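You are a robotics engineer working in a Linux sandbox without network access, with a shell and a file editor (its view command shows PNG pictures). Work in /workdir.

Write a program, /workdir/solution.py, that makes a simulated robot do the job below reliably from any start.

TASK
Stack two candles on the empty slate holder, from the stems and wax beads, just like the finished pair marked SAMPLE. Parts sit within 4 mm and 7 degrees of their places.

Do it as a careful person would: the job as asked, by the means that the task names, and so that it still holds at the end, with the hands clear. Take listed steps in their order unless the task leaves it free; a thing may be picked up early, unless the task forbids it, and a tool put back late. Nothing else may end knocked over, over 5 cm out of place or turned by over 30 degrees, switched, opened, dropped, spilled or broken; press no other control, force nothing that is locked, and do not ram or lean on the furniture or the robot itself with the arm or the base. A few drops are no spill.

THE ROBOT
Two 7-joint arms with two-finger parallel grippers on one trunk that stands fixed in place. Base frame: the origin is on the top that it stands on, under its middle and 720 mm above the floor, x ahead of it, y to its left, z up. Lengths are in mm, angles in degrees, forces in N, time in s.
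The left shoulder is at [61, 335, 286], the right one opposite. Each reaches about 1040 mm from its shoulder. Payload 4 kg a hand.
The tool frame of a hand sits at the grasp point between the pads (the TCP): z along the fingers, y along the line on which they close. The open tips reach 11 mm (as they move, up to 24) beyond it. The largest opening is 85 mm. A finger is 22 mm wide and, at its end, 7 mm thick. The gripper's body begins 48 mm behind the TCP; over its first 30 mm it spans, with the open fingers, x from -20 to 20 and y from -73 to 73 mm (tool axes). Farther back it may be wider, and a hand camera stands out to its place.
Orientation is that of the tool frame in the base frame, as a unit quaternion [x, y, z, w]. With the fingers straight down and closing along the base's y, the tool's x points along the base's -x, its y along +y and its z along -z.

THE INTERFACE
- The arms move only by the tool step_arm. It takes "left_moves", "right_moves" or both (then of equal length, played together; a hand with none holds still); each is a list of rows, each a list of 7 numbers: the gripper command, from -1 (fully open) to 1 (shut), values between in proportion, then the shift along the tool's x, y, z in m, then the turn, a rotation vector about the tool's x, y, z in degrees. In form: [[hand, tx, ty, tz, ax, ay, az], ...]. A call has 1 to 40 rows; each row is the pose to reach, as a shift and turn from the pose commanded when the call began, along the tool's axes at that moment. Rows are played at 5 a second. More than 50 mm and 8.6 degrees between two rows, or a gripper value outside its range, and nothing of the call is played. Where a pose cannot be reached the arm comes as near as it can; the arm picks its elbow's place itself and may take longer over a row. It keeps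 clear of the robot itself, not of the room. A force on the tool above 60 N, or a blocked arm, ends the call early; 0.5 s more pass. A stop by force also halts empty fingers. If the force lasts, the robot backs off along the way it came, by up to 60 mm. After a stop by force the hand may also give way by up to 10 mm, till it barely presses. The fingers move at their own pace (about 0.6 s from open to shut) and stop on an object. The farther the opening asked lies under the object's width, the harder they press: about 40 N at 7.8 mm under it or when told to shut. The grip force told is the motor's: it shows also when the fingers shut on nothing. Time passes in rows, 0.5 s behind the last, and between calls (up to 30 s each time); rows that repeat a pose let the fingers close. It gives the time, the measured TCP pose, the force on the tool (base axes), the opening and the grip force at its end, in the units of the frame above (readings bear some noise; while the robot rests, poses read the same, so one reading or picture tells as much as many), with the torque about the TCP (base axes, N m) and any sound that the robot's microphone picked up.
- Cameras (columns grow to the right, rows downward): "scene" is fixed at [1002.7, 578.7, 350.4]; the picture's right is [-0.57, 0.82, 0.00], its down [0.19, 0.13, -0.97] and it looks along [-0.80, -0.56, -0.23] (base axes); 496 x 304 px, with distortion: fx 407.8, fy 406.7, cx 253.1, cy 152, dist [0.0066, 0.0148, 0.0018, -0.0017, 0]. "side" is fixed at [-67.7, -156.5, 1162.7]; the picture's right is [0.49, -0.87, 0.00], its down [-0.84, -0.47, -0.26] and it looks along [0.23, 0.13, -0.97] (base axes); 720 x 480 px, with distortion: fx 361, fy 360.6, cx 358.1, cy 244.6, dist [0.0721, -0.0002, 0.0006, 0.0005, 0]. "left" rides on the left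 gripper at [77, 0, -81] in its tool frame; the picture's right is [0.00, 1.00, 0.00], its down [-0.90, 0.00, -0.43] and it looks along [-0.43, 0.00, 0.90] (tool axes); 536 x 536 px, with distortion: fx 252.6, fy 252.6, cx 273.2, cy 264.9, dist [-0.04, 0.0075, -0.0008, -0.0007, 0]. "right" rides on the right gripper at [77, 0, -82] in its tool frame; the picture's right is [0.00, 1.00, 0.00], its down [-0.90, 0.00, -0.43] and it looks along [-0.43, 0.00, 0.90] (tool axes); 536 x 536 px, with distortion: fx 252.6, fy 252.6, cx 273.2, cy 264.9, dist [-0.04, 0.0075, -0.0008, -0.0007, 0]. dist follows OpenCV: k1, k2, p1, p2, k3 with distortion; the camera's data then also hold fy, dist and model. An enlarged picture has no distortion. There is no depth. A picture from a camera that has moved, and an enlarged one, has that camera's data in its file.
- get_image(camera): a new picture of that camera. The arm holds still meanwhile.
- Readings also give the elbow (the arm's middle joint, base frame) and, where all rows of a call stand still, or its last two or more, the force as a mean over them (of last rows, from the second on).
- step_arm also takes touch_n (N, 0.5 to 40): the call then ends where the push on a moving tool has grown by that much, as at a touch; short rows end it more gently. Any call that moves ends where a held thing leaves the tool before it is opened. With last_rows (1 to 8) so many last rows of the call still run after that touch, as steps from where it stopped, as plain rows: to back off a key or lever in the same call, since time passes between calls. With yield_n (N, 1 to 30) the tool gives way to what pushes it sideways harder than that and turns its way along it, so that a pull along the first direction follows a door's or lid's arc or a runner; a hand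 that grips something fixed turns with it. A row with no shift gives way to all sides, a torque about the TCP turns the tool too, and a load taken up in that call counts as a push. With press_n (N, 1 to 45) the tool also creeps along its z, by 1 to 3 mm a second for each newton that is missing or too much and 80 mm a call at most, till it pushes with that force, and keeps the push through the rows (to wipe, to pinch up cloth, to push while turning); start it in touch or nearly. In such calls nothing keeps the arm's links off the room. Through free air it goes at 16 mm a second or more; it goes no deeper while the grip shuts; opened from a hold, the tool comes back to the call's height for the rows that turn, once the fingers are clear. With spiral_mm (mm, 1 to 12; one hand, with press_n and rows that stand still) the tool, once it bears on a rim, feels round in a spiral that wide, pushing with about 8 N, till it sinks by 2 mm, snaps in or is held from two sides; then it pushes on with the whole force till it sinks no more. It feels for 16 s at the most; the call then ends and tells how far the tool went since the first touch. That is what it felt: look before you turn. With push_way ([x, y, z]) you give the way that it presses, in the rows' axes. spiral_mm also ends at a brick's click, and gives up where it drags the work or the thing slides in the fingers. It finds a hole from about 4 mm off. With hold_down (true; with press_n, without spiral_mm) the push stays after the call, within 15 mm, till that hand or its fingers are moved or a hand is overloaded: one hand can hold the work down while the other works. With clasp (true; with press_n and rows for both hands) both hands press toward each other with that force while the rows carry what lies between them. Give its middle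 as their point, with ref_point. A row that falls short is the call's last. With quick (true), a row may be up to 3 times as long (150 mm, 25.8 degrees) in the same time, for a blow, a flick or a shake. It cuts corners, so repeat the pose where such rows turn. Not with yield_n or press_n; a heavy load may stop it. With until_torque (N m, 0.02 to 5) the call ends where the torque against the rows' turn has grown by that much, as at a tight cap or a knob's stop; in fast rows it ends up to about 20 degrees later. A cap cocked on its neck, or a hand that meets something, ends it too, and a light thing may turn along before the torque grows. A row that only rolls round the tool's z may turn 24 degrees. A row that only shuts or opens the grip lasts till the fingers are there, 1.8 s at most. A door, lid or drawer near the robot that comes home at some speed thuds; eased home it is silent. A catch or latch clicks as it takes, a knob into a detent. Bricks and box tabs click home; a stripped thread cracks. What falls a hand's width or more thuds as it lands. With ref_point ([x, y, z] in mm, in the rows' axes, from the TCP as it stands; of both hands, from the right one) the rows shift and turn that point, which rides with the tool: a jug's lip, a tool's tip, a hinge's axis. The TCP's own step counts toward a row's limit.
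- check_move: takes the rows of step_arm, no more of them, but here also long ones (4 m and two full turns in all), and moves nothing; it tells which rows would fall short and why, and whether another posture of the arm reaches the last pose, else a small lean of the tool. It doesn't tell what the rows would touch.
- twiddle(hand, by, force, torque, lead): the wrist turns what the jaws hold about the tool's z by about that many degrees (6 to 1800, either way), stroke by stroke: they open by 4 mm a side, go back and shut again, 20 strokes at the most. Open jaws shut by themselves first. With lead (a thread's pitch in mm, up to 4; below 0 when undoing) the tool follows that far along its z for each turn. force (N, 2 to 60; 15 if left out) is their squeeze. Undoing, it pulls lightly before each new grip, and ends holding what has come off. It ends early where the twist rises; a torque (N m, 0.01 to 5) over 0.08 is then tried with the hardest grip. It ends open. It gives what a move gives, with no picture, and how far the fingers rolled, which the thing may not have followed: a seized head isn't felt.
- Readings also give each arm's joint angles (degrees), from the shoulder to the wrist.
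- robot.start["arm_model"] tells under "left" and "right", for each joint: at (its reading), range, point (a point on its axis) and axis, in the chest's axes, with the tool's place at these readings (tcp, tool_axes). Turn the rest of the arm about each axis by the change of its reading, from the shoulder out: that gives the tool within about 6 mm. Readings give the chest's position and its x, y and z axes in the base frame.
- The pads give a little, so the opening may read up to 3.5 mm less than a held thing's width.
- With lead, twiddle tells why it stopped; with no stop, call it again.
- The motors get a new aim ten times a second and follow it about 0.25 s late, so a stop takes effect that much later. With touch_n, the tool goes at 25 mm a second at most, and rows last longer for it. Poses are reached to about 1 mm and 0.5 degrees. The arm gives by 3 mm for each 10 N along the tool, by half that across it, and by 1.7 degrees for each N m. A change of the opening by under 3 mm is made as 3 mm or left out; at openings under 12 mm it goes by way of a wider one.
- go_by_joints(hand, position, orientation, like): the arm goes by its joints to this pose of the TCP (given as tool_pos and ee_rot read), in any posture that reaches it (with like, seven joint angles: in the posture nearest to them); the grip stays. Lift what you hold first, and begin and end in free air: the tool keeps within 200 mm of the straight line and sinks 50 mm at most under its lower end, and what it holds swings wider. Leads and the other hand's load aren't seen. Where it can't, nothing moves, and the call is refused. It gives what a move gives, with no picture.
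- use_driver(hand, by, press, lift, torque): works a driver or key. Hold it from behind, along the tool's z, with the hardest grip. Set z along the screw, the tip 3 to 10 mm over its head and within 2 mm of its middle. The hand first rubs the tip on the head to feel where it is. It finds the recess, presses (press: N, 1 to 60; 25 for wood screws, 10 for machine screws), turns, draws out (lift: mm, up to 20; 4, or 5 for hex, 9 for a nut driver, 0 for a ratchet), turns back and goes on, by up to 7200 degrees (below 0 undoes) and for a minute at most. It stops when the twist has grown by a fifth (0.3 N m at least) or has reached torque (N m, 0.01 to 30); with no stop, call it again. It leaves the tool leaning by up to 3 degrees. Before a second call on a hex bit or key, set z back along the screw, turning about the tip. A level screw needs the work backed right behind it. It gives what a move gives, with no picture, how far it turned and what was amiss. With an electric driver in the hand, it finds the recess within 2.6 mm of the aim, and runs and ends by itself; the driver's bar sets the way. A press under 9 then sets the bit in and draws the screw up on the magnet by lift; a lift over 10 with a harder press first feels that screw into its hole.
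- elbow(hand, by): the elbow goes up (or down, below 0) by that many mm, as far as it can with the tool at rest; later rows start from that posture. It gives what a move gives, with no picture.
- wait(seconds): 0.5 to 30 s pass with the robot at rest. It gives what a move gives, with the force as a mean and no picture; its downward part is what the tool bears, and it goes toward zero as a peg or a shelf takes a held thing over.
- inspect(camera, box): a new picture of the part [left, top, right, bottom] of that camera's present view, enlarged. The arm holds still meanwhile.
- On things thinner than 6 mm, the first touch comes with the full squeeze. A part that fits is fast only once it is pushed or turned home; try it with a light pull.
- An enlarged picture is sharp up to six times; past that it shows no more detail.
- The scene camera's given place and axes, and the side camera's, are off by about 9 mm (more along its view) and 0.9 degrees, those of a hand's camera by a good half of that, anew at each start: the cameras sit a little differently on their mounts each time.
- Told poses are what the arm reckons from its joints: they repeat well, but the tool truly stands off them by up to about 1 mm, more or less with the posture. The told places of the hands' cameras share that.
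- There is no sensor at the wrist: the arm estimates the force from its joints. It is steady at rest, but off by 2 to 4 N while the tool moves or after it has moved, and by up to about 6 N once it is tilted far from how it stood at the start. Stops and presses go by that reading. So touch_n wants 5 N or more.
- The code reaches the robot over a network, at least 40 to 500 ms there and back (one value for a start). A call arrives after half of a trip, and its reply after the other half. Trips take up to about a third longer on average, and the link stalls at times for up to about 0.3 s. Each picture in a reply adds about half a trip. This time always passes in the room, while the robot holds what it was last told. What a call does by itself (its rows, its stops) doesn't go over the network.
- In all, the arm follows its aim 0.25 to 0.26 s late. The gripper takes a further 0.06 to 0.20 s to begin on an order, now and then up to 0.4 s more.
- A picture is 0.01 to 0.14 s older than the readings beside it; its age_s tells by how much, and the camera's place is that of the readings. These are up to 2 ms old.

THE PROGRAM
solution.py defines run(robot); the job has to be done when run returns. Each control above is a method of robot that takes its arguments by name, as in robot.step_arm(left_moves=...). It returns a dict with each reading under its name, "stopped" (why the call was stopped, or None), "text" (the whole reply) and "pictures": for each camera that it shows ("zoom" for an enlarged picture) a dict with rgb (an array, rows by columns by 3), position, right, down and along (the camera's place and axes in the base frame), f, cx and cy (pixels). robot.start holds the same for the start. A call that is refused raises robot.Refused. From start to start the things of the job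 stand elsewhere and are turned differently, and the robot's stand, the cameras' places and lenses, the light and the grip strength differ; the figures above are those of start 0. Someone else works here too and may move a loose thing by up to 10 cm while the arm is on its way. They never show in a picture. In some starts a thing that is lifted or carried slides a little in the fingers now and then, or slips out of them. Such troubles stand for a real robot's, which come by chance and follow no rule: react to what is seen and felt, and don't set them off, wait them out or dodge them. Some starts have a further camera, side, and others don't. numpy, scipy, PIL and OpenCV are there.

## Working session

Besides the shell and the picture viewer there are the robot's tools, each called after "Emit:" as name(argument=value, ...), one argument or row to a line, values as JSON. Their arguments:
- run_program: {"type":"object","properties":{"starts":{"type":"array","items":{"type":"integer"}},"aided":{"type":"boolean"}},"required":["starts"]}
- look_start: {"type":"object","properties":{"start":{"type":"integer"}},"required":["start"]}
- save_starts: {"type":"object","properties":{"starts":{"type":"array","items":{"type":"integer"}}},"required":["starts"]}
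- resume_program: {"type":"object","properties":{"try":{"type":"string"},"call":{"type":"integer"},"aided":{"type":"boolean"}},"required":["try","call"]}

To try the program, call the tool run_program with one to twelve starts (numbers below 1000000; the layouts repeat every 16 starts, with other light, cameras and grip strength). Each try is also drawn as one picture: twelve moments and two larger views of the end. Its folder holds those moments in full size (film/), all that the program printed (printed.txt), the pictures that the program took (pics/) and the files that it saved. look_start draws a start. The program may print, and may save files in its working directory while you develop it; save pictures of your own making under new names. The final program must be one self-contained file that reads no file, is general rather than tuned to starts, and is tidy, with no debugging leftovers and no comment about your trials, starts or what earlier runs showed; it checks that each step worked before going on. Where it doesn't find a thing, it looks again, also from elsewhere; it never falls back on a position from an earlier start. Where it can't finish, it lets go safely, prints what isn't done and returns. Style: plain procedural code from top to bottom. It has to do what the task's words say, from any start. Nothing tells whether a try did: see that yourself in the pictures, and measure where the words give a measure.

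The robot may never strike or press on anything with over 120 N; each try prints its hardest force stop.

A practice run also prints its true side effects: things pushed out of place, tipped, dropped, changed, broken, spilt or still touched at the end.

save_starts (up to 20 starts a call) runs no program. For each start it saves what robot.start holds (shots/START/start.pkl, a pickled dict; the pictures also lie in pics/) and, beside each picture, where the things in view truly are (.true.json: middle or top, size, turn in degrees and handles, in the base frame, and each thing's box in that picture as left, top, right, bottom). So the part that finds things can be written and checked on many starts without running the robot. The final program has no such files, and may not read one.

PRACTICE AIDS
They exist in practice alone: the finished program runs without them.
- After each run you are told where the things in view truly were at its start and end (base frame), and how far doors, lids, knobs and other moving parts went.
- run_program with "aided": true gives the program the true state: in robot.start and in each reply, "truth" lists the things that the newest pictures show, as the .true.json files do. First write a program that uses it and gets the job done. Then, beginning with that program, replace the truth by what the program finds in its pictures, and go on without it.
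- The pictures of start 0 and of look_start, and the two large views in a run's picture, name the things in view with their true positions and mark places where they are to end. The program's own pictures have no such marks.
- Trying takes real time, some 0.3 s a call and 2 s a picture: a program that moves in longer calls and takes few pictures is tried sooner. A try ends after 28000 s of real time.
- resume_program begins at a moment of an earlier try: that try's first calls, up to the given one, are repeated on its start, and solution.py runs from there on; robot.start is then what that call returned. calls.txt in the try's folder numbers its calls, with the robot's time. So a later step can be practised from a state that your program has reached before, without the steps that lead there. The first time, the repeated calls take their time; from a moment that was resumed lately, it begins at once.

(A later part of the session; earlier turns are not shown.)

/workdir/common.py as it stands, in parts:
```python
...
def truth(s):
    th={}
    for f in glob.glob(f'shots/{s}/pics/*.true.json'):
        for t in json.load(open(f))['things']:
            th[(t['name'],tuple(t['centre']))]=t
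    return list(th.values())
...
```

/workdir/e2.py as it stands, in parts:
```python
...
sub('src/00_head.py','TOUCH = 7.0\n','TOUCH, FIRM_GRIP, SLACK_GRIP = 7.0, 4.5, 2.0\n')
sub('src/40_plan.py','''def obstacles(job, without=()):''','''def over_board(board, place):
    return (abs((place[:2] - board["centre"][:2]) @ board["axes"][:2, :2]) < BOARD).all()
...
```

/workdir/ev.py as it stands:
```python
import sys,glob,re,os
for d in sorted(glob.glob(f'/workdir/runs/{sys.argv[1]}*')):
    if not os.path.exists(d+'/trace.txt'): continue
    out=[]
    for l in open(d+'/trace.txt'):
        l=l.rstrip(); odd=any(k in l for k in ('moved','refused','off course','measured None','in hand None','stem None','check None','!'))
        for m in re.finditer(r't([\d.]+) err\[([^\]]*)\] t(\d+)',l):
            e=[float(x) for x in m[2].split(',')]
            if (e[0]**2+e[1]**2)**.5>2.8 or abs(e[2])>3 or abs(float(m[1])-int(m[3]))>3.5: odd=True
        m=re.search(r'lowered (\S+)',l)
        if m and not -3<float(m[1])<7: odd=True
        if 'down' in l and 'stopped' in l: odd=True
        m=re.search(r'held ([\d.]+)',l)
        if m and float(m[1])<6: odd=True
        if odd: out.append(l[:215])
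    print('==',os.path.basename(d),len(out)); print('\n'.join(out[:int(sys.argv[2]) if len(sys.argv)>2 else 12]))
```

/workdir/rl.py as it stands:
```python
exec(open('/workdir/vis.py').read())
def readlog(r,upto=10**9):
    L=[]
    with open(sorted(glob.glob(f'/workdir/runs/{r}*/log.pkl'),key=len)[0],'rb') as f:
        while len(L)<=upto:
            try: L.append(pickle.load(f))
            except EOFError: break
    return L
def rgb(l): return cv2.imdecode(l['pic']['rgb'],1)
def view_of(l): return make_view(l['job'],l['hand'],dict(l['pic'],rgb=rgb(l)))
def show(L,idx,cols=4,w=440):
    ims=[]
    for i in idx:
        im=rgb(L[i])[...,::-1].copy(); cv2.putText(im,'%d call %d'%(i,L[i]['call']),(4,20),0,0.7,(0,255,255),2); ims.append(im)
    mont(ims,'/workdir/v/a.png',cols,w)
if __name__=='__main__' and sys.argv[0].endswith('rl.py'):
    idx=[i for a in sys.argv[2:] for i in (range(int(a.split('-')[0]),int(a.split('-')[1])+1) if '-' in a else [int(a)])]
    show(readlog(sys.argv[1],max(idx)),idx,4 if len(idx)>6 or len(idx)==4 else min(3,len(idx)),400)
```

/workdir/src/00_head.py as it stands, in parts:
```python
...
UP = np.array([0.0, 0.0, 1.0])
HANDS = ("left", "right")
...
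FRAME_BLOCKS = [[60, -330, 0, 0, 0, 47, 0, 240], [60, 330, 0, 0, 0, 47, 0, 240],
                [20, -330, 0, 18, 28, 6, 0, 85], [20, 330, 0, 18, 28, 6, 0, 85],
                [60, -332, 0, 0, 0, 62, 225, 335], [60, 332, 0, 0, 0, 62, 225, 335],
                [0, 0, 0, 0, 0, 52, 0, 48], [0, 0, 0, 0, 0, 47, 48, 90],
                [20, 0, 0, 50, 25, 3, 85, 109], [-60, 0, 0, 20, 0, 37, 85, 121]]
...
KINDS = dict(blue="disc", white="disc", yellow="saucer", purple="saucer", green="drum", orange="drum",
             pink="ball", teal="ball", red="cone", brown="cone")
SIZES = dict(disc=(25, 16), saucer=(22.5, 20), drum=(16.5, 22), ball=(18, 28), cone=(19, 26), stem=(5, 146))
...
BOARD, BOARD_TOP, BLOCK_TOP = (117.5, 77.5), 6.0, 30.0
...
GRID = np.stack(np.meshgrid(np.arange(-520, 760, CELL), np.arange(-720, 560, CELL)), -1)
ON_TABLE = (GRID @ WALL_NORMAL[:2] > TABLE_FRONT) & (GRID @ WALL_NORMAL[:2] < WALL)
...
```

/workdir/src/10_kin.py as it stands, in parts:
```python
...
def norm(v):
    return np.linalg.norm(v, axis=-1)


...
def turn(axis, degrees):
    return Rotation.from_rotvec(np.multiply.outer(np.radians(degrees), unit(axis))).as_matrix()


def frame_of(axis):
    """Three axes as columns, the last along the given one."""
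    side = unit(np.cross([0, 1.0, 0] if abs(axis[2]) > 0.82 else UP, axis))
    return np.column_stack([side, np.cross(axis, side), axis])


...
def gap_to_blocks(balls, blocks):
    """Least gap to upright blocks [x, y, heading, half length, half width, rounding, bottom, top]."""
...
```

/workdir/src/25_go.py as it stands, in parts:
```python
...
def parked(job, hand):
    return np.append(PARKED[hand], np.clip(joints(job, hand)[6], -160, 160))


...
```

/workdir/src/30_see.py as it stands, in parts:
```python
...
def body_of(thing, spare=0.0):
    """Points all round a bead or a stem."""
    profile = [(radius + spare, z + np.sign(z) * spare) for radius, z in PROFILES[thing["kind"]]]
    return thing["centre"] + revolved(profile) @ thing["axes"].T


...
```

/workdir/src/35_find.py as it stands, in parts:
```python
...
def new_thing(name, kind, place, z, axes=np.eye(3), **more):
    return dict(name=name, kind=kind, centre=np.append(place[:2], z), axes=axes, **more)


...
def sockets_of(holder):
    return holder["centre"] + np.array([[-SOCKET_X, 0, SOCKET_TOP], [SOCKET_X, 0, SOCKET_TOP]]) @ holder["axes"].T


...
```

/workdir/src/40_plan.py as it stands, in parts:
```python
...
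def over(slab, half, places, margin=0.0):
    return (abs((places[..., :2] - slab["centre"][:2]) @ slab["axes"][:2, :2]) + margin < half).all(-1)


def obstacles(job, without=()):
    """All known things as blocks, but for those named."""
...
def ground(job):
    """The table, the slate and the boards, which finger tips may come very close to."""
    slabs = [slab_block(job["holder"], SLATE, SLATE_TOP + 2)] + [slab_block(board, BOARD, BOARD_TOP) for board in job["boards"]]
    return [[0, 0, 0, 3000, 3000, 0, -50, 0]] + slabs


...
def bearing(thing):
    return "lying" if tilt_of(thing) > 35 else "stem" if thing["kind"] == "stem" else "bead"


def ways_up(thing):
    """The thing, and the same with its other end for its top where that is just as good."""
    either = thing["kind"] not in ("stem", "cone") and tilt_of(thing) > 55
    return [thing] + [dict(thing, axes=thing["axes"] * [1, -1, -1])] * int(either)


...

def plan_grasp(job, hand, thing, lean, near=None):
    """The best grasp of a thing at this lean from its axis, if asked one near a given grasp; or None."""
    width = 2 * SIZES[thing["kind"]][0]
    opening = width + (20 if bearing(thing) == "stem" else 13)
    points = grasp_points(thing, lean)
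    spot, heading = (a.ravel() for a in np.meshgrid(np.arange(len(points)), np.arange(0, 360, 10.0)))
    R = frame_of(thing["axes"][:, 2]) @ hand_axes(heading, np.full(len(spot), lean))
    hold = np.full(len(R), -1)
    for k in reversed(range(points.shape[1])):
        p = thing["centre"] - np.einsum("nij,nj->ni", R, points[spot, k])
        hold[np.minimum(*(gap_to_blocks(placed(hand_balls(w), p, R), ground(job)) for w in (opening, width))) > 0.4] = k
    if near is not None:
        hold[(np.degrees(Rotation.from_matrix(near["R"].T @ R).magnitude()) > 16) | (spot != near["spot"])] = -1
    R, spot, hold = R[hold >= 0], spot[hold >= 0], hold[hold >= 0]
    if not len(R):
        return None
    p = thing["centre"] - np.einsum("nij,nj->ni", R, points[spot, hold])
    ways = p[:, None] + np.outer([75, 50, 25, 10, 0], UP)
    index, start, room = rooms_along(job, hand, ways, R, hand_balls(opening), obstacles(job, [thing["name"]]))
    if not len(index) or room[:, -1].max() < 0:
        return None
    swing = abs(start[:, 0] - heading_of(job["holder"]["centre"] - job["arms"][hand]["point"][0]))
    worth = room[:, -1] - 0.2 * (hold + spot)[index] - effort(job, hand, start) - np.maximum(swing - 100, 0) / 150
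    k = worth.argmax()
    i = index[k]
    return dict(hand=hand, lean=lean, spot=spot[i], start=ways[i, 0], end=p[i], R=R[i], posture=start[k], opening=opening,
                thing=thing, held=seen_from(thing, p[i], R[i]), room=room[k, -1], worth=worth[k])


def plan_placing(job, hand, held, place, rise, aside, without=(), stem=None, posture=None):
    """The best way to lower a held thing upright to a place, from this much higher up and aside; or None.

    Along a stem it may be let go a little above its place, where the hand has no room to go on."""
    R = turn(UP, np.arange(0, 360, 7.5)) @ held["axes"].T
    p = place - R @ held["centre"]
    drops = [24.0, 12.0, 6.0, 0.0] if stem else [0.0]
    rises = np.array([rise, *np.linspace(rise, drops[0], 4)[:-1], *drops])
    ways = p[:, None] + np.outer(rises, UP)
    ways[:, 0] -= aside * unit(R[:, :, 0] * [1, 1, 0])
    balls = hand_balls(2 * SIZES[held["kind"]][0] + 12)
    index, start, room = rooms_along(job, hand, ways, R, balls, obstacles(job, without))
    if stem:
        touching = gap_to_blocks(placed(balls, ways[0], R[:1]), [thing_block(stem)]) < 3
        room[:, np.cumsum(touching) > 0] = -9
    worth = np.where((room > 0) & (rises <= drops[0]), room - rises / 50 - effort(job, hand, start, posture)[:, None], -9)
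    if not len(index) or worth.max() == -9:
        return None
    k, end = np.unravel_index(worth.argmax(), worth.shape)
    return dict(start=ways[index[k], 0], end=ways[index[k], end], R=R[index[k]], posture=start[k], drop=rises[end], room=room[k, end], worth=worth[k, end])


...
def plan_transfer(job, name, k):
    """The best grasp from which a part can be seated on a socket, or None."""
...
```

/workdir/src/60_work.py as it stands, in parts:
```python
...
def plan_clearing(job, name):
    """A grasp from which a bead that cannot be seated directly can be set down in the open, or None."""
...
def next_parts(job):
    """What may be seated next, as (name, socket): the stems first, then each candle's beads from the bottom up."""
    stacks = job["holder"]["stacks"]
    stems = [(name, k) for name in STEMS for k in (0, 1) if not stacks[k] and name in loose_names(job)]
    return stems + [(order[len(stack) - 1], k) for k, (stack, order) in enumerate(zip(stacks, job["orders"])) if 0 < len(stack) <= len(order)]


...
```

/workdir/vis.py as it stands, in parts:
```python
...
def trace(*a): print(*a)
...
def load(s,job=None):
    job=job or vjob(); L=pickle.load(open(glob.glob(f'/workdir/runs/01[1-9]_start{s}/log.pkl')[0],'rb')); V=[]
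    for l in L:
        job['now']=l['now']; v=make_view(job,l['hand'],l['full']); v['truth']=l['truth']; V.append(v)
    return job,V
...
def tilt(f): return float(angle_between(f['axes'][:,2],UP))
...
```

Emit:
run_program(
  starts=[42,43,44,45,46,52],
)

```text
start 42: the program ran to its end; ended at 990 s after 348 calls; force stops 0; side effects: none; picture: runs/042_start42/film.png
truly, at the start (base frame, mm): slate holder middle [183.0, -11.0, 17.0], turned 51.0 degrees; wax stem middle [-109.0, -233.0, 79.0], turned 135.0 degrees; wax stem middle [383.0, 250.0, 79.0], turned 133.0 degrees; blue wax bead middle [466.0, 292.0, 8.0], turned -112.0 degrees; pink wax bead middle [-104.0, -353.0, 14.0], turned 60.0 degrees; yellow wax bead middle [47.0, -117.0, 16.0], turned 151.0 degrees; green wax bead middle [216.0, 244.0, 11.0], turned -114.0 degrees; red wax bead middle [-13.0, -272.0, 19.0], turned 133.0 degrees; purple wax bead middle [131.0, -186.0, 12.0], turned -51.0 degrees; orange wax bead middle [187.0, 146.0, 11.0], turned 52.0 degrees; white wax bead middle [342.0, 55.0, 14.0], turned -157.0 degrees; teal wax bead middle [-155.0, -205.0, 14.0], turned 21.0 degrees; brown wax bead middle [412.0, 116.0, 19.0], turned 48.0 degrees; right bead board middle [353.0, 163.0, 15.0], turned 43.0 degrees
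truly, at the end (base frame, mm): slate holder middle [183.0, -11.0, 17.0], turned 51.0 degrees; wax stem middle [146.0, -57.0, 89.0], turned 82.0 degrees; wax stem middle [219.0, 33.0, 89.0], turned 96.0 degrees; blue wax bead middle [146.0, -57.0, 42.0], turned -157.0 degrees; pink wax bead middle [145.0, -57.0, 64.0], turned -53.0 degrees; yellow wax bead middle [146.0, -56.0, 88.0], turned 136.0 degrees; green wax bead middle [146.0, -57.0, 109.0], turned -70.0 degrees; red wax bead middle [146.0, -57.0, 133.0], turned 142.0 degrees; purple wax bead middle [219.0, 34.0, 44.0], turned -89.0 degrees; orange wax bead middle [219.0, 33.0, 65.0], turned 83.0 degrees; white wax bead middle [219.0, 33.0, 84.0], turned -171.0 degrees; teal wax bead middle [218.0, 33.0, 106.0], turned -100.0 degrees; brown wax bead middle [219.0, 32.0, 133.0], turned 100.0 degrees
The sample shows, from the bottom up: [['blue', 'pink', 'yellow', 'green', 'red'], ['purple', 'orange', 'white', 'teal', 'brown']]
Both candles are stacked.

start 43: the program ran to its end; ended at 853 s after 322 calls; force stops 0; side effects: none; picture: runs/042_start43/film.png
truly, at the start (base frame, mm): slate holder middle [159.0, -116.0, 17.0], turned -64.0 degrees; wax stem middle [-180.0, -304.0, 79.0], turned 135.0 degrees; wax stem middle [304.0, 180.0, 79.0], turned 135.0 degrees; blue wax bead middle [467.0, 161.0, 8.0], turned 66.0 degrees; pink wax bead middle [-30.0, -270.0, 20.0], turned 66.0 degrees; yellow wax bead middle [-93.0, -179.0, 16.0], turned 68.0 degrees; green wax bead middle [113.0, 128.0, 11.0], turned 130.0 degrees; red wax bead middle [-6.0, -389.0, 13.0], turned 1.0 degrees; purple wax bead middle [-122.0, -283.0, 16.0], turned 42.0 degrees; orange wax bead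 middle [96.0, 50.0, 11.0], turned -36.0 degrees; white wax bead middle [269.0, 132.0, 14.0], turned 68.0 degrees; teal wax bead middle [-283.0, -325.0, 14.0], turned 8.0 degrees; brown wax bead middle [238.0, 10.0, 19.0], turned -44.0 degrees; right bead board middle [276.0, 92.0, 15.0], turned 45.0 degrees
truly, at the end (base frame, mm): slate holder middle [159.0, -116.0, 17.0], turned -64.0 degrees; wax stem middle [133.0, -64.0, 89.0], turned 84.0 degrees; wax stem middle [185.0, -168.0, 89.0], turned -24.0 degrees; blue wax bead middle [184.0, -169.0, 42.0], turned 180.0 degrees; pink wax bead middle [184.0, -168.0, 64.0], turned 103.0 degrees; yellow wax bead middle [185.0, -168.0, 88.0], turned 75.0 degrees; green wax bead middle [185.0, -169.0, 109.0], turned -155.0 degrees; red wax bead middle [185.0, -169.0, 133.0], turned 83.0 degrees; purple wax bead middle [133.0, -64.0, 44.0], turned -109.0 degrees; orange wax bead middle [132.0, -64.0, 65.0], turned -51.0 degrees; white wax bead middle [133.0, -65.0, 84.0], turned 70.0 degrees; teal wax bead middle [132.0, -64.0, 106.0], turned -52.0 degrees; brown wax bead middle [133.0, -64.0, 133.0], turned -43.0 degrees
The sample shows, from the bottom up: [['blue', 'pink', 'yellow', 'green', 'red'], ['purple', 'orange', 'white', 'teal', 'brown']]
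Both candles are stacked.

start 44: the program ran to its end; ended at 848 s after 311 calls; force stops 0; side effects: none; picture: runs/042_start44/film.png
truly, at the start (base frame, mm): slate holder middle [36.0, -158.0, 17.0], turned -128.0 degrees; wax stem middle [-250.0, -375.0, 79.0], turned 135.0 degrees; wax stem middle [258.0, 111.0, 79.0], turned 137.0 degrees; blue wax bead middle [322.0, 81.0, 14.0], turned -16.0 degrees; pink wax bead middle [-208.0, -546.0, 14.0], turned -26.0 degrees; yellow wax bead middle [-180.0, -235.0, 13.0], turned -99.0 degrees; green wax bead middle [160.0, 143.0, 11.0], turned -163.0 degrees; red wax bead middle [-165.0, -399.0, 19.0], turned -44.0 degrees; purple wax bead middle [-75.0, -318.0, 16.0], turned 135.0 degrees; orange wax bead middle [78.0, 106.0, 11.0], turned -46.0 degrees; white wax bead middle [153.0, -9.0, 14.0], turned 49.0 degrees; teal wax bead middle [-317.0, -410.0, 14.0], turned 38.0 degrees; brown wax bead middle [199.0, -51.0, 19.0], turned -32.0 degrees; right bead board middle [234.0, 22.0, 15.0], turned 47.0 degrees
truly, at the end (base frame, mm): slate holder middle [36.0, -158.0, 17.0], turned -128.0 degrees; wax stem middle [71.0, -113.0, 89.0], turned 137.0 degrees; wax stem middle [1.0, -204.0, 89.0], turned -74.0 degrees; blue wax bead middle [0.0, -204.0, 42.0], turned 141.0 degrees; pink wax bead middle [1.0, -204.0, 64.0], turned 13.0 degrees; yellow wax bead middle [1.0, -204.0, 88.0], turned 89.0 degrees; green wax bead middle [1.0, -204.0, 109.0], turned -66.0 degrees; red wax bead middle [2.0, -205.0, 133.0], turned -96.0 degrees; purple wax bead middle [70.0, -113.0, 44.0], turned -8.0 degrees; orange wax bead middle [71.0, -112.0, 65.0], turned -39.0 degrees; white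 wax bead middle [71.0, -112.0, 84.0], turned 64.0 degrees; teal wax bead middle [72.0, -113.0, 106.0], turned -46.0 degrees; brown wax bead middle [71.0, -112.0, 133.0], turned -10.0 degrees
The sample shows, from the bottom up: [['blue', 'pink', 'yellow', 'green', 'red'], ['purple', 'orange', 'white', 'teal', 'brown']]
Both candles are stacked.

start 45: the program ran to its end; ended at 856 s after 318 calls; force stops 0; side effects: none; picture: runs/042_start45/film.png
truly, at the start (base frame, mm): slate holder middle [132.0, -100.0, 17.0], turned 93.0 degrees; wax stem middle [-180.0, -304.0, 79.0], turned 135.0 degrees; wax stem middle [304.0, 180.0, 79.0], turned 135.0 degrees; blue wax bead middle [479.0, 118.0, 8.0], turned 71.0 degrees; pink wax bead middle [-201.0, -410.0, 14.0], turned 2.0 degrees; yellow wax bead middle [-80.0, -135.0, 13.0], turned -139.0 degrees; green wax bead middle [147.0, 87.0, 15.0], turned -76.0 degrees; red wax bead middle [-126.0, -465.0, 13.0], turned 31.0 degrees; purple wax bead middle [-4.0, -200.0, 16.0], turned -103.0 degrees; orange wax bead middle [226.0, 192.0, 11.0], turned -103.0 degrees; white wax bead middle [246.0, 96.0, 14.0], turned 50.0 degrees; teal wax bead middle [-232.0, -200.0, 14.0], turned -6.0 degrees; brown wax bead middle [308.0, 42.0, 19.0], turned -50.0 degrees; right bead board middle [276.0, 92.0, 15.0], turned 45.0 degrees
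truly, at the end (base frame, mm): slate holder middle [132.0, -100.0, 17.0], turned 93.0 degrees; wax stem middle [129.0, -43.0, 89.0], turned 93.0 degrees; wax stem middle [135.0, -158.0, 89.0], turned 148.0 degrees; blue wax bead middle [136.0, -159.0, 42.0], turned 174.0 degrees; pink wax bead middle [135.0, -159.0, 64.0], turned -87.0 degrees; yellow wax bead middle [134.0, -158.0, 88.0], turned -116.0 degrees; green wax bead middle [135.0, -159.0, 109.0], turned -15.0 degrees; red wax bead middle [135.0, -157.0, 133.0], turned 112.0 degrees; purple wax bead middle [129.0, -43.0, 44.0], turned -157.0 degrees; orange wax bead middle [128.0, -43.0, 65.0], turned -50.0 degrees; white wax bead middle [129.0, -43.0, 84.0], turned 66.0 degrees; teal wax bead middle [128.0, -42.0, 106.0], turned -66.0 degrees; brown wax bead middle [128.0, -43.0, 133.0], turned -65.0 degrees
The sample shows, from the bottom up: [['blue', 'pink', 'yellow', 'green', 'red'], ['purple', 'orange', 'white', 'teal', 'brown']]
Both candles are stacked.

start 46: the program ran to its end; ended at 684 s after 304 calls; force stops 0; side effects: none; picture: runs/042_start46/film.png
truly, at the start (base frame, mm): slate holder middle [28.0, -176.0, 17.0], turned 41.0 degrees; wax stem middle [-250.0, -375.0, 79.0], turned 135.0 degrees; wax stem middle [233.0, 109.0, 79.0], turned 135.0 degrees; blue wax bead middle [377.0, 45.0, 8.0], turned -106.0 degrees; pink wax bead middle [-84.0, -462.0, 14.0], turned -179.0 degrees; yellow wax bead middle [-162.0, -221.0, 13.0], turned -69.0 degrees; green wax bead middle [157.0, 103.0, 14.0], turned -49.0 degrees; red wax bead middle [-248.0, -493.0, 13.0], turned -61.0 degrees; purple wax bead middle [-74.0, -353.0, 16.0], turned -82.0 degrees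; orange wax bead middle [96.0, 86.0, 11.0], turned -25.0 degrees; white wax bead middle [189.0, -119.0, 12.0], turned 83.0 degrees; teal wax bead middle [-308.0, -295.0, 14.0], turned -100.0 degrees; brown wax bead middle [228.0, 28.0, 19.0], turned 167.0 degrees; right bead board middle [205.0, 21.0, 15.0], turned 45.0 degrees
truly, at the end (base frame, mm): slate holder middle [28.0, -176.0, 17.0], turned 41.0 degrees; wax stem middle [-15.0, -214.0, 89.0], turned 171.0 degrees; wax stem middle [72.0, -139.0, 89.0], turned -113.0 degrees; blue wax bead middle [-15.0, -214.0, 42.0], turned 30.0 degrees; pink wax bead middle [-16.0, -214.0, 64.0], turned 116.0 degrees; yellow wax bead middle [-16.0, -214.0, 88.0], turned 15.0 degrees; green wax bead middle [-15.0, -214.0, 109.0], turned 48.0 degrees; red wax bead middle [-15.0, -213.0, 133.0], turned -87.0 degrees; purple wax bead middle [72.0, -139.0, 44.0], turned 161.0 degrees; orange wax bead middle [72.0, -139.0, 65.0], turned 28.0 degrees; white wax bead middle [71.0, -139.0, 84.0], turned 106.0 degrees; teal wax bead middle [72.0, -139.0, 106.0], turned -172.0 degrees; brown wax bead middle [73.0, -139.0, 133.0], turned -164.0 degrees
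The sample shows, from the bottom up: [['blue', 'pink', 'yellow', 'green', 'red'], ['purple', 'orange', 'white', 'teal', 'brown']]
Both candles are stacked.

start 52: the program ran to its end; ended at 1034 s after 369 calls; force stops 0; side effects: none; picture: runs/042_start52/film.png
truly, at the start (base frame, mm): slate holder middle [184.0, -42.0, 17.0], turned 46.0 degrees; wax stem middle [-109.0, -233.0, 79.0], turned 135.0 degrees; wax stem middle [368.0, 248.0, 79.0], turned 133.0 degrees; blue wax bead middle [476.0, 237.0, 8.0], turned 23.0 degrees; pink wax bead middle [-13.0, -229.0, 20.0], turned 178.0 degrees; yellow wax bead middle [33.0, -97.0, 16.0], turned 141.0 degrees; green wax bead middle [278.0, 279.0, 11.0], turned 68.0 degrees; red wax bead middle [-72.0, -318.0, 19.0], turned 118.0 degrees; purple wax bead middle [94.0, -211.0, 14.0], turned 129.0 degrees; orange wax bead middle [210.0, 147.0, 17.0], turned -100.0 degrees; white wax bead middle [319.0, 31.0, 13.0], turned -65.0 degrees; teal wax bead middle [-190.0, -205.0, 14.0], turned -34.0 degrees; brown wax bead middle [406.0, 289.0, 15.0], turned -32.0 degrees; right bead board middle [337.0, 161.0, 15.0], turned 43.0 degrees
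truly, at the end (base frame, mm): slate holder middle [184.0, -42.0, 17.0], turned 46.0 degrees; wax stem middle [144.0, -84.0, 89.0], turned 72.0 degrees; wax stem middle [225.0, -1.0, 89.0], turned 109.0 degrees; blue wax bead middle [143.0, -84.0, 42.0], turned -22.0 degrees; pink wax bead middle [144.0, -84.0, 64.0], turned 126.0 degrees; yellow wax bead middle [143.0, -84.0, 88.0], turned 153.0 degrees; green wax bead middle [144.0, -84.0, 109.0], turned 151.0 degrees; red wax bead middle [143.0, -83.0, 133.0], turned -145.0 degrees; purple wax bead middle [225.0, -2.0, 44.0], turned 95.0 degrees; orange wax bead middle [225.0, -2.0, 65.0], turned -70.0 degrees; white wax bead middle [225.0, -1.0, 84.0], turned -103.0 degrees; teal wax bead middle [226.0, -1.0, 106.0], turned -79.0 degrees; brown wax bead middle [226.0, -1.0, 133.0], turned -167.0 degrees
The sample shows, from the bottom up: [['blue', 'pink', 'yellow', 'green', 'red'], ['purple', 'orange', 'white', 'teal', 'brown']]
Both candles are stacked.
```

```bash
cd /workdir && cp solution.py good_v5.py; python ev.py 042 14; grep -c weak runs/04[012]*/trace.txt | tr '\n' ' '; cat src/10_kin.py
```

```text
== 042_start42 2
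[127|34|398] pink has moved
[217|51|649] refused it found no way there; nothing moved [133.0, 14.0, -30.0, 136.0, -20.0, 40.0, -60.0]
== 042_start43 2
[196|48|547] refused it found no way there; nothing moved [-57.0, 59.0, 48.0, 127.0, -28.0, 80.0, -59.0]
[310|74|830]    holder has moved True <[159.1, -116.6, 0.0] t0.0 0.76/0.82/0.82/0.52>
== 042_start44 0

== 042_start45 1
[128|34|398] pink has moved
== 042_start46 0

== 042_start52 2
[275|68|764] ! lost teal [-79.9, -162.6, 140.7] stopped (left hand): the held thing left the tool; the commanded pose is now the measured one
[319|77|897] ! examined <[-215.0, 115.0, 15.0] t0.0 > <[-219.4, 114.5, 18.0] t64.3 1.00/1.00/1.00/1.00>
runs/040_start31/trace.txt:4 runs/040_start32/trace.txt:0 runs/040_start33/trace.txt:1 runs/040_start38/trace.txt:2 runs/040_start40/trace.txt:1 runs/041_start34/trace.txt:1 runs/041_start35/trace.txt:7 runs/041_start36/trace.txt:1 runs/041_start37/trace.txt:3 runs/041_start39/trace.txt:1 runs/041_start41/trace.txt:11 runs/042_start42/trace.txt:2 runs/042_start43/trace.txt:6 runs/042_start44/trace.txt:0 runs/042_start45/trace.txt:1 runs/042_start46/trace.txt:3 runs/042_start52/trace.txt:0 # ---------------------------------------------------------------- geometry helpers

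def unit(v):
    v = np.asarray(v, float)
    return v / np.maximum(np.linalg.norm(v, axis=-1, keepdims=True), 1e-9)


def norm(v):
    return np.linalg.norm(v, axis=-1)


def angle_between(a, b):
    return np.degrees(np.arccos(np.clip((unit(a) * unit(b)).sum(-1), -1, 1)))


def turn(axis, degrees):
    return Rotation.from_rotvec(np.multiply.outer(np.radians(degrees), unit(axis))).as_matrix()


def frame_of(axis):
    """Three axes as columns, the last along the given one."""
    side = unit(np.cross([0, 1.0, 0] if abs(axis[2]) > 0.82 else UP, axis))
    return np.column_stack([side, np.cross(axis, side), axis])


def hand_axes(heading, lean):
    """The tool leans out of the vertical towards a heading, camera uppermost, jaws level."""
    return turn(UP, heading) @ turn([0, 1, 0], -np.asarray(lean, float)) @ np.diag([1.0, -1, -1])


# ---------------------------------------------------------------- arm kinematics

def read_arm(start, hand):
    """The arm's model, with its joints kept off their ends and away from singular postures."""
    arm = {key: np.array(value, float) for key, value in start["arm_model"][hand].items()}
    arm["axis"], arm["chest"] = unit(arm["axis"]), np.array(start["chest position"], float)
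    arm["low"] = np.maximum(arm["range"][:, 0] + JOINT_RESERVE, [-180, -25, -115, 20, -130, 14, -180])
    arm["high"] = np.minimum(arm["range"][:, 1] - JOINT_RESERVE, [180, 100, 115, 180, 130, 180, 180])
    return arm


def forward(arm, q):
    """Tool places, tool axes, joint points and joint axes for rows of joint angles."""
    q = np.atleast_2d(q)
    R = np.tile(np.eye(3), (len(q), 1, 1))
    shift = np.tile(arm["chest"], (len(q), 1))
    points, axes = [], []
    for i in range(7):
        point, axis = arm["point"][i], arm["axis"][i]
        points.append(R @ point + shift)
        axes.append(R @ axis)
        R = R @ turn(axis, q[:, i] - arm["at"][i])
        shift = points[-1] - R @ point
    return R @ arm["tcp"] + shift, R @ arm["tool_axes"].T, np.stack(points, 1), np.stack(axes, 1)


def follow(arm, q, p, R, steps=4):
    """The joint angles nearest to q that reach the poses, and which of them are in range."""
    q = np.atleast_2d(q).astype(float)
    for step in range(steps + 1):
        at, now, points, axes = forward(arm, q)
        miss = np.hstack([(p - at) / 300, Rotation.from_matrix(R @ now.transpose(0, 2, 1)).as_rotvec()])
        if step < steps:
            J = np.concatenate([np.cross(axes, (at[:, None] - points) / 300), axes], 2)
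            gain = np.linalg.solve(J.transpose(0, 2, 1) @ J + 1e-4 * np.eye(6), miss[..., None])
            q = q + np.clip(np.degrees((J @ gain)[..., 0]), -25, 25)
    return q, (norm(miss) < 4e-3) & (joint_room(arm, q) > 0)


def joint_room(arm, q):
    """Degrees left to the nearest joint end, less a reserve."""
    return np.minimum(q - arm["low"], arm["high"] - q).min(-1)


def postures(arm, p, R):
    """Elbow-up postures for each pose: the pose's index and the joint angles."""
    _, rest, points, axes = (a[0] for a in forward(arm, np.zeros(7)))
    sign = np.sign(axes[:, 1] + axes[:, 2])
    shoulder = points[1]
    upper, fore = points[3, 2] - points[1, 2], points[5, 2] - points[3, 2]
    line = p - R[:, :, 2] * norm(arm["tcp"] - arm["point"][5]) - shoulder
    length = norm(line)
    swings = np.radians(np.arange(-60, 61, 15))
    index = np.repeat(np.flatnonzero((length > 235) & (length < upper + fore - 10)), len(swings))
    if not len(index):
        return index, np.zeros((0, 7))
    swing = np.resize(swings, len(index))[:, None]
    line, length = line[index], length[index, None]
    side = unit(np.cross(UP, line))
    along = (upper ** 2 - fore ** 2 + length ** 2) / (2 * length)
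    out = np.cross(unit(line), side) * np.cos(swing) + side * np.sin(swing)
    elbow = unit(line) * along + out * np.sqrt(upper ** 2 - along ** 2)
    hinge = unit(np.cross(elbow, line))
    upper_axes = np.stack([np.cross(hinge, unit(elbow)), hinge, unit(elbow)], 2)
    bend = angle_between(elbow, line - elbow)
    wrist_axes = (upper_axes @ turn([0, 1, 0], bend)).transpose(0, 2, 1) @ R[index] @ rest.T
    q = np.column_stack([euler_zyz(upper_axes), bend, euler_zyz(wrist_axes)])
    leaning_back = q * [1, -1, 1, 1, 1, 1, 1] + [180, 0, 180, 0, 0, 0, 0]
    q, index = np.vstack([q, leaning_back]), np.tile(index, 2)
    q = (q * sign + 180) % 360 - 180
    near = joint_room(arm, q) > -5
    if not near.any():
        return index[near], q[near]
    q, good = follow(arm, q[near], p[index[near]], R[index[near]], 3)
    return index[near][good], q[good]


def euler_zyz(R):
    return np.degrees(np.column_stack([np.arctan2(R[:, 1, 2], R[:, 0, 2]), np.arccos(np.clip(R[:, 2, 2], -1, 1)),
                                       np.arctan2(R[:, 2, 1], -R[:, 2, 0])]))


# ---------------------------------------------------------------- clearances

def tip_reach(opening):
    """How far the finger tips stand out beyond the TCP."""
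    return float(np.interp(opening, [0, 20, 43, 60, 75, 85], [24, 23.8, 22, 19, 15, 11]))


def hand_balls(opening):
    """The hand as balls [x, y, z, radius] in the tool frame."""
    gap, tip = opening / 2, tip_reach(opening)
    half = [[x, gap + 3.5, tip - 3.5, 3.5] for x in (-7.5, 0, 7.5)]
    half += [[x, gap + 7, tip - back, 7] for x in (-4.5, 4.5) for back in (13, 25, 37)]
    knee, root = np.array([gap + 21, tip - 55]), np.array([57, -72 - opening / 6])
    half += [[x, *(knee + (root - knee) * k), 12] for x in (-6, 6) for k in (0, 0.5, 1)]
    half += [[0, 24, -85, 20], [0, 14, -66, 19], [62, 30, -153, 19]]
    middle = [[0, 0, -125, 41], [0, 0, -165, 41], [-41, 0, -96, 21], [-41, 0, -112, 21],
              [12, 0, -56, 8], [82, 0, -99, 20], [52, 0, -116, 10], [62, 0, -153, 19]]
    return np.array(half + [[x, -y, z, r] for x, y, z, r in half] + middle)


def placed(balls, p, R):
    """Tool-frame balls at each of the poses."""
    centres = p[:, None] + balls[:, :3] @ R.transpose(0, 2, 1)
    return np.concatenate([centres, np.broadcast_to(balls[:, 3:], centres.shape[:2] + (1,))], 2)


def link_balls(p, points):
    """Upper arm (6 balls), forearm (6) and wrist (3) for each posture."""
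    runs = [(points[:, 1], points[:, 3], np.linspace(0.2, 1, 6), [50, 48, 48, 48, 52, 64]),
            (points[:, 3], points[:, 5], np.linspace(0.17, 1, 6), [52, 44, 42, 42, 46, 54]),
            (points[:, 5], p, np.array([0.13, 0.25, 0.36]), [44, 40, 39])]
    centres = np.concatenate([a[:, None] + (b - a)[:, None] * k[:, None] for a, b, k, _ in runs], 1)
    radii = np.concatenate([run[3] for run in runs]).astype(float)
    return np.concatenate([centres, np.broadcast_to(radii[:, None], centres.shape[:2] + (1,))], 2)


def gap_to_blocks(balls, blocks):
    """Least gap to upright blocks [x, y, heading, half length, half width, rounding, bottom, top]."""
    gap = np.full(balls.shape[:-1], 999.0)
    for x, y, heading, long, wide, rounding, bottom, top in blocks:
        c, s = np.cos(np.radians(heading)), np.sin(np.radians(heading))
        dx, dy = balls[..., 0] - x, balls[..., 1] - y
        flat = np.hypot(np.maximum(abs(c * dx + s * dy) - long, 0), np.maximum(abs(c * dy - s * dx) - wide, 0)) - rounding
        high = np.maximum(bottom - balls[..., 2], balls[..., 2] - top)
        gap = np.minimum(gap, np.hypot(np.maximum(flat, 0), np.maximum(high, 0)) + np.minimum(np.maximum(flat, high), 0))
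    return (gap - balls[..., 3]).min(-1)


def gap_to_rod(balls, a, b, radius):
    a, b = np.asarray(a, float)[..., None, :], np.asarray(b, float)[..., None, :]
    k = np.clip(((balls[..., :3] - a) * (b - a)).sum(-1) / ((b - a) ** 2).sum(-1), 0, 1)
    return (norm(balls[..., :3] - a - (b - a) * k[..., None]) - balls[..., 3] - radius).min(-1)


def gap_to_frame(balls):
    """Least gap to the robot's fixed parts: arm bases and camera mast."""
    return np.minimum.reduce([gap_to_blocks(balls, FRAME_BLOCKS)] + [gap_to_rod(balls, *rod) for rod in FRAME_RODS])
```

View /workdir/runs/042_start43/film.png

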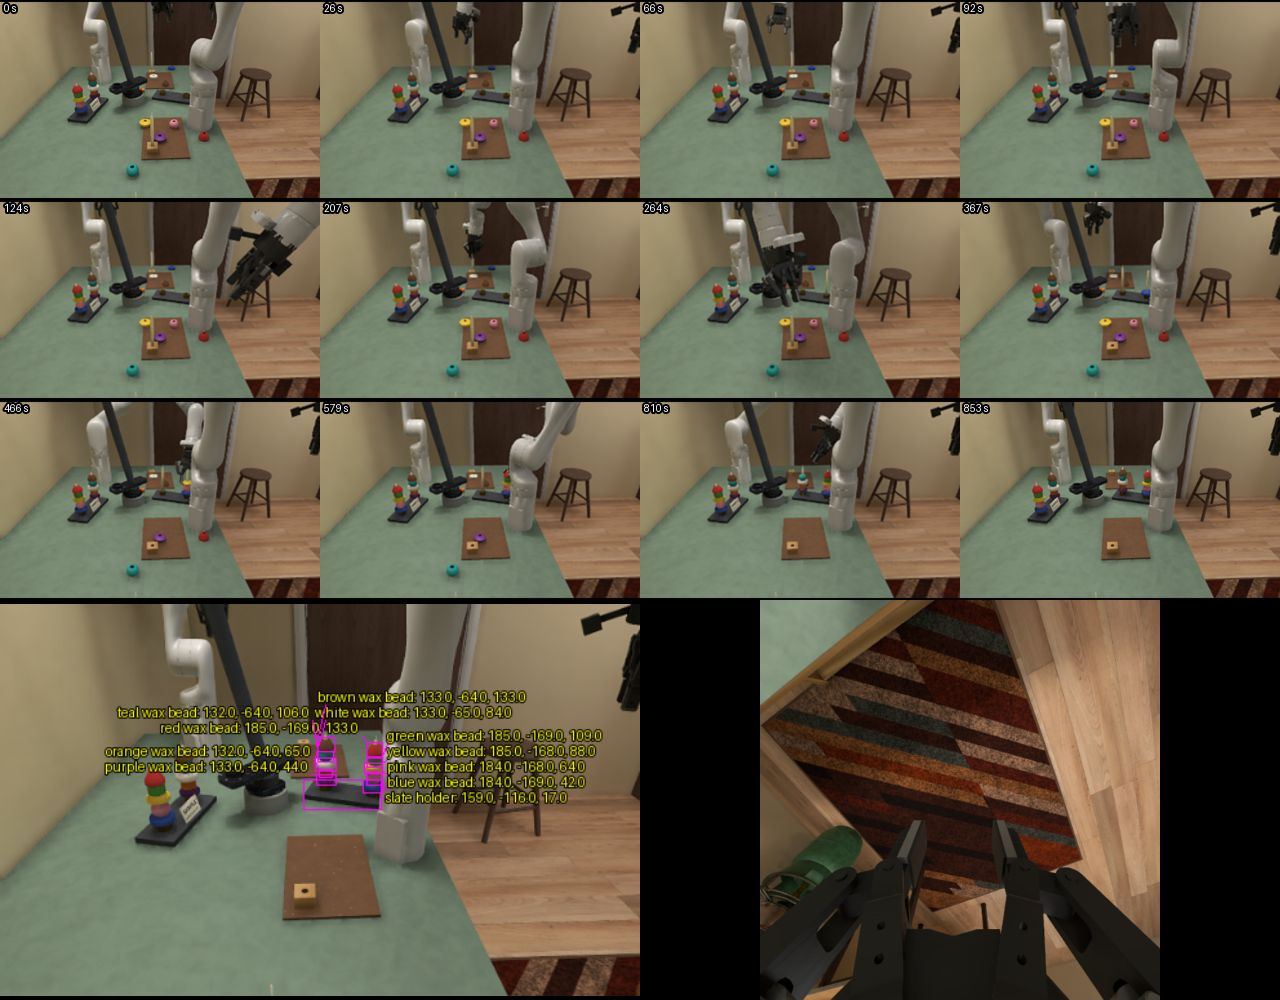

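```bash
cd /workdir && for r in runs/04[012]*/trace.txt; do echo -n "${r:5:11} "; grep "weak\|held  *\(9\|10\|8\)\." $r | awk '{ if ($2=="weak") printf "%s ", $4; else printf "[%s a%s] ", $5, $7 } END {print ""}'; done; cat > t27.py <<'EOF'
exec(open('/workdir/rl.py').read().split("if __name__")[0])
for d in sorted(glob.glob('runs/%s*/trace.txt'%sys.argv[1])):
    r=d.split('/')[1]; s=int(r.split('start')[1]); T=[t for t in truth(s%16) if t['name']=='slate holder'][0]
    S=sockets_of(new_thing('h','holder',np.array(T['centre']),0,turn(UP,T['yaw']))); out=[]; last=None
    for i,l in enumerate(readlog(r)):
        h=l['job']['holder']
        if h:
            e=norm(sockets_of(h)[:,None]-S).min(1).max()
            if e>4.5 and e!=last: out.append('%d:%.1f(%.2f/%.2f/%.2f)'%(i-1,e,h['seen'],h['outer'],h['inner']))
            last=e
    print(r,*out)
EOF
python t27.py '04[012]'
```

```text
040_start31 0.7 1.8 1.1 1.3 [1.9 a9.0] [1.1 a9.2] 
040_start32 [2.7 a9.2] [2.1 a9.2] 
040_start33 [2.7 a9.2] 1.6 [3.7 a9.2] 
040_start38 1.5 [2.5 a9.2] 1.9 [2.2 a9.2] 
040_start40 [2.4 a9.2] [2.7 a9.2] 0.1 
041_start34 [2.5 a9.2] 0.9 [2.0 a9.2] 
041_start35 [1.9 a9.2] 1.7 1.7 1.2 1.3 1.2 1.6 [2.1 a9.0] 0.1 
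041_start36 [4.6 a9.2] 0.3 [2.8 a9.2] 
041_start37 1.0 0.8 1.9 [3.1 a9.2] [2.2 a9.2] 
041_start39 0.2 [2.8 a9.2] [3.1 a9.2] 
041_start41 0.7 0.1 0.7 0.5 [3.5 a9.0] 0.5 0.6 0.1 0.4 0.2 0.5 0.1 [3.8 a7.3] 
042_start42 1.9 [3.0 a9.2] [2.2 a9.2] 0.1 
042_start43 1.6 1.3 0.9 1.4 1.3 [1.9 a9.0] 1.5 [2.3 a9.2] 
042_start44 [2.8 a9.2] [3.4 a9.2] 
042_start45 [2.8 a9.2] [2.3 a9.2] 0.1 
042_start46 [1.9 a9.2] 1.2 1.6 1.4 [3.1 a9.2] 
042_start52 [3.1 a9.2] [2.3 a9.2] 
040_start31 66:6.0(0.66/0.79/0.79)
040_start32
040_start33
040_start38
040_start40
041_start34 60:4.6(0.69/0.88/0.88)
041_start35 63:5.0(0.87/0.73/0.73)
041_start36
041_start37
041_start39
041_start41
042_start42
042_start43 71:5.8(1.00/0.69/0.69)
042_start44
042_start45
042_start46
042_start52
```

```bash
cd /workdir && cat > t28.py <<'EOF'
exec(open('/workdir/rl.py').read().split("if __name__")[0])
import copy
def scenario(r,rng,L):
    l=L[rng.integers(28,len(L)-3)]; job=copy.deepcopy(l['job']); job['bare']=ON_TABLE&(GRID@[.707,.707]<430)&(GRID@[.707,.707]>-520)
    for h in HANDS: job['held'][h]=None; job['now'][h+'_joint angles']=parked(job,h)
    np_=[x for x in next_parts(job) if x[0] in KINDS]
    name,k=np_[0]; job['things'].pop(name,None); kind=KINDS[name]; rad,hh=SIZES[kind]
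    t=rng.choice(dict(disc=[0],saucer=[0],drum=[0,90],ball=[0,65,88],cone=[0,120])[kind])
    th=new_thing(name,kind,np.zeros(2),0,frame_of(turn(UP,rng.random()*360)@turn([1,0,0],float(t))@UP),examined=True); z=-body_of(th)[:,2].min()
    blocks=FRAME_BLOCKS+obstacles(job)+ground(job)[1:2]
    gap=lambda p: gap_to_blocks(np.array([[*p,13,rad]]),blocks)
    while True:
        p=job['holder']['centre'][:2]+turn(UP,45.)[:2,:2]@(rng.normal(size=2)*[170,70]+[0,40])
        if gap(p)>0: break
    d=turn(UP,rng.random()*360)[:2,0]
    for s in range(int(rng.exponential(50)/3)):
        if gap(p+3*d)<0: break
        p=p+3*d
    th['centre']=np.array([*p,z]); th['centre'][2]+=6*any(over(b,BOARD,th['centre'],-rad*0.7) for b in job['boards'])
    job['things'][name]=th
    return job,name,k
if __name__=='__main__':
  rng=np.random.default_rng(int(sys.argv[1])); bad=[]; cnt=[0,0,0]
  for r in sys.argv[2:]:
    L=readlog(r)
    for n in range(14):
        job,name,k=scenario(r,rng,L)
        res=0 if plan_transfer(job,name,k) else 1 if plan_clearing(job,name) else 2
        cnt[res]+=1
        if res==2: bad.append((r,job,name,k)); print(r,name,job['things'][name]['centre'].round(),round(tilt(job['things'][name])),'holder',job['holder']['centre'][:2].round(),[len(s) for s in job['holder']['stacks']],flush=True)
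  print(cnt); pickle.dump(bad,open('v/bad%s.pkl'%sys.argv[1],'wb'))
EOF
export OMP_NUM_THREADS=1; (timeout 560 python t28.py 1 041_start3{4,5,7,9} 041_start41 > v/o1 2>&1 &  timeout 560 python t28.py 2 042_start4{2,3,4,5} 040_start40 > v/o2 2>&1; wait); cat v/o1 v/o2
```

```text
041_start34 orange [ 59. -40.  17.] 90 holder [ 131. -136.] [6, 2]
041_start34 pink [  21. -239.   20.] 0 holder [ 131. -136.] [2, 1]
041_start35 brown [59. 42. 13.] 0 holder [ 90. -91.] [6, 5]
041_start35 green [241. 110.  23.] 90 holder [ 92. -91.] [4, 1]
041_start37 pink [ 40. -81.  18.] 65 holder [ 105. -115.] [2, 1]
041_start37 white [  51. -257.   14.] 0 holder [ 102. -116.] [6, 3]
041_start39 white [ 43. -65.   8.] 0 holder [ 130. -144.] [6, 3]
041_start41 pink [  99. -138.   18.] 88 holder [165. -84.] [2, 1]
041_start41 yellow [67. 33. 10.] 0 holder [165. -84.] [3, 1]
[57, 4, 9]
042_start42 purple [ 89. -16.  10.] 0 holder [183. -11.] [6, 1]
042_start43 orange [ 54. -69.  17.] 90 holder [ 161. -120.] [6, 2]
042_start44 green [-15. -69.  17.] 90 holder [  35. -158.] [4, 1]
042_start44 red [-79.  19.  13.] 0 holder [  36. -158.] [5, 1]
042_start45 pink [-23. -69.  18.] 65 holder [ 132. -100.] [2, 1]
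040_start40 green [ 102. -131.   17.] 90 holder [190. -48.] [4, 1]
040_start40 orange [ 133. -311.   17.] 90 holder [190. -48.] [6, 2]
[61, 2, 7]
```

```bash
cd /workdir && cat > t29.py <<'EOF'
exec(open('/workdir/rl.py').read().split("if __name__")[0])
src=open('src/40_plan.py').read(); a=src.index('def plan_grasp'); b=src.index('def plan_placing'); pg=src[a:b]
B=pickle.load(open('v/bad%s.pkl'%sys.argv[1],'rb'))
def variant(name,*subs):
    s=pg.replace('def plan_grasp','def '+name)
    for x,y in subs: assert x in s; s=s.replace(x,y)
    exec(s,globals())
W='ways = p[:, None] + np.outer([75, 50, 25, 10, 0], UP)'
SL=(W,'ways = p[:, None] + np.outer([20, 20, 20, 10, 0], UP) - R[:, None, :, 2] * np.array([60, 30, 0, 0, 0])[:, None]')
variant('endonly',(W,'ways = p[:, None] + np.outer([10, 0], UP)'))
variant('slant',SL)
variant('narrow',('else 13','else 7'))
variant('both',SL,('else 13','else 7'))
for r,job,name,k in B:
    th=job['things'][name]; print(r,name,th['centre'].round(),round(tilt(th)))
    leans=[0,15,-15,32,-30,42,52,62,72,-45] if bearing(th)=='bead' else [10,30,50,70,88,-30,-50,-70,-88,100,-100,115,140,-115,-140]
    for f in (plan_grasp,endonly,slant,narrow,both):
        G=[f(job,h,one,lean) for lean in leans for h in HANDS for one in ways_up(th)]
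        G=[g for g in G if g]
        if G: print('   ',f.__name__,*['%s%d:%.1f'%(g['hand'][0],g['lean'],g['room']) for g in G][:7],flush=True)
EOF
export OMP_NUM_THREADS=1; (timeout 560 python t29.py 1 > v/o1 2>&1 &  timeout 560 python t29.py 2 > v/o2 2>&1; wait); cat v/o1 v/o2
```

```text
041_start34 orange [ 59. -40.  17.] 90
041_start34 pink [  21. -239.   20.] 0
041_start35 brown [59. 42. 13.] 0
    endonly r32:0.2 r-30:0.2 l42:0.2 r42:0.2 l52:0.2 r52:0.3 l-45:0.2
    slant r32:0.2 r-30:0.2 r42:0.2 l52:0.2 r52:0.3 l-45:0.2 r-45:0.2
    both r32:0.1 r-30:0.1 r42:0.1 l52:0.1 r52:0.2 l-45:0.1 r-45:0.1
041_start35 green [241. 110.  23.] 90
041_start37 pink [ 40. -81.  18.] 65
041_start37 white [  51. -257.   14.] 0
041_start39 white [ 43. -65.   8.] 0
041_start41 pink [  99. -138.   18.] 88
041_start41 yellow [67. 33. 10.] 0
    endonly l32:0.3 r32:0.3 l42:0.3 r42:0.3 l52:0.3 r52:0.3 l-45:0.3
    slant r32:0.3 l42:0.3 r42:0.3 l52:0.1 r52:0.3 l-45:0.3 r-45:0.3
    both r32:0.3 l42:0.3 r42:0.3 l52:0.2 r52:0.4 l-45:0.3 r-45:0.3
042_start42 purple [ 89. -16.  10.] 0
042_start43 orange [ 54. -69.  17.] 90
    narrow l88:0.1 l-88:0.1 l100:0.1 l-100:0.1
    both l88:0.1 l-88:0.1
042_start44 green [-15. -69.  17.] 90
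042_start44 red [-79.  19.  13.] 0
042_start45 pink [-23. -69.  18.] 65
040_start40 green [ 102. -131.   17.] 90
    plan_grasp l100:0.1 l-100:0.1
    endonly l100:0.1 l-100:0.1
    narrow l100:0.1 l-100:0.1
040_start40 orange [ 133. -311.   17.] 90
```

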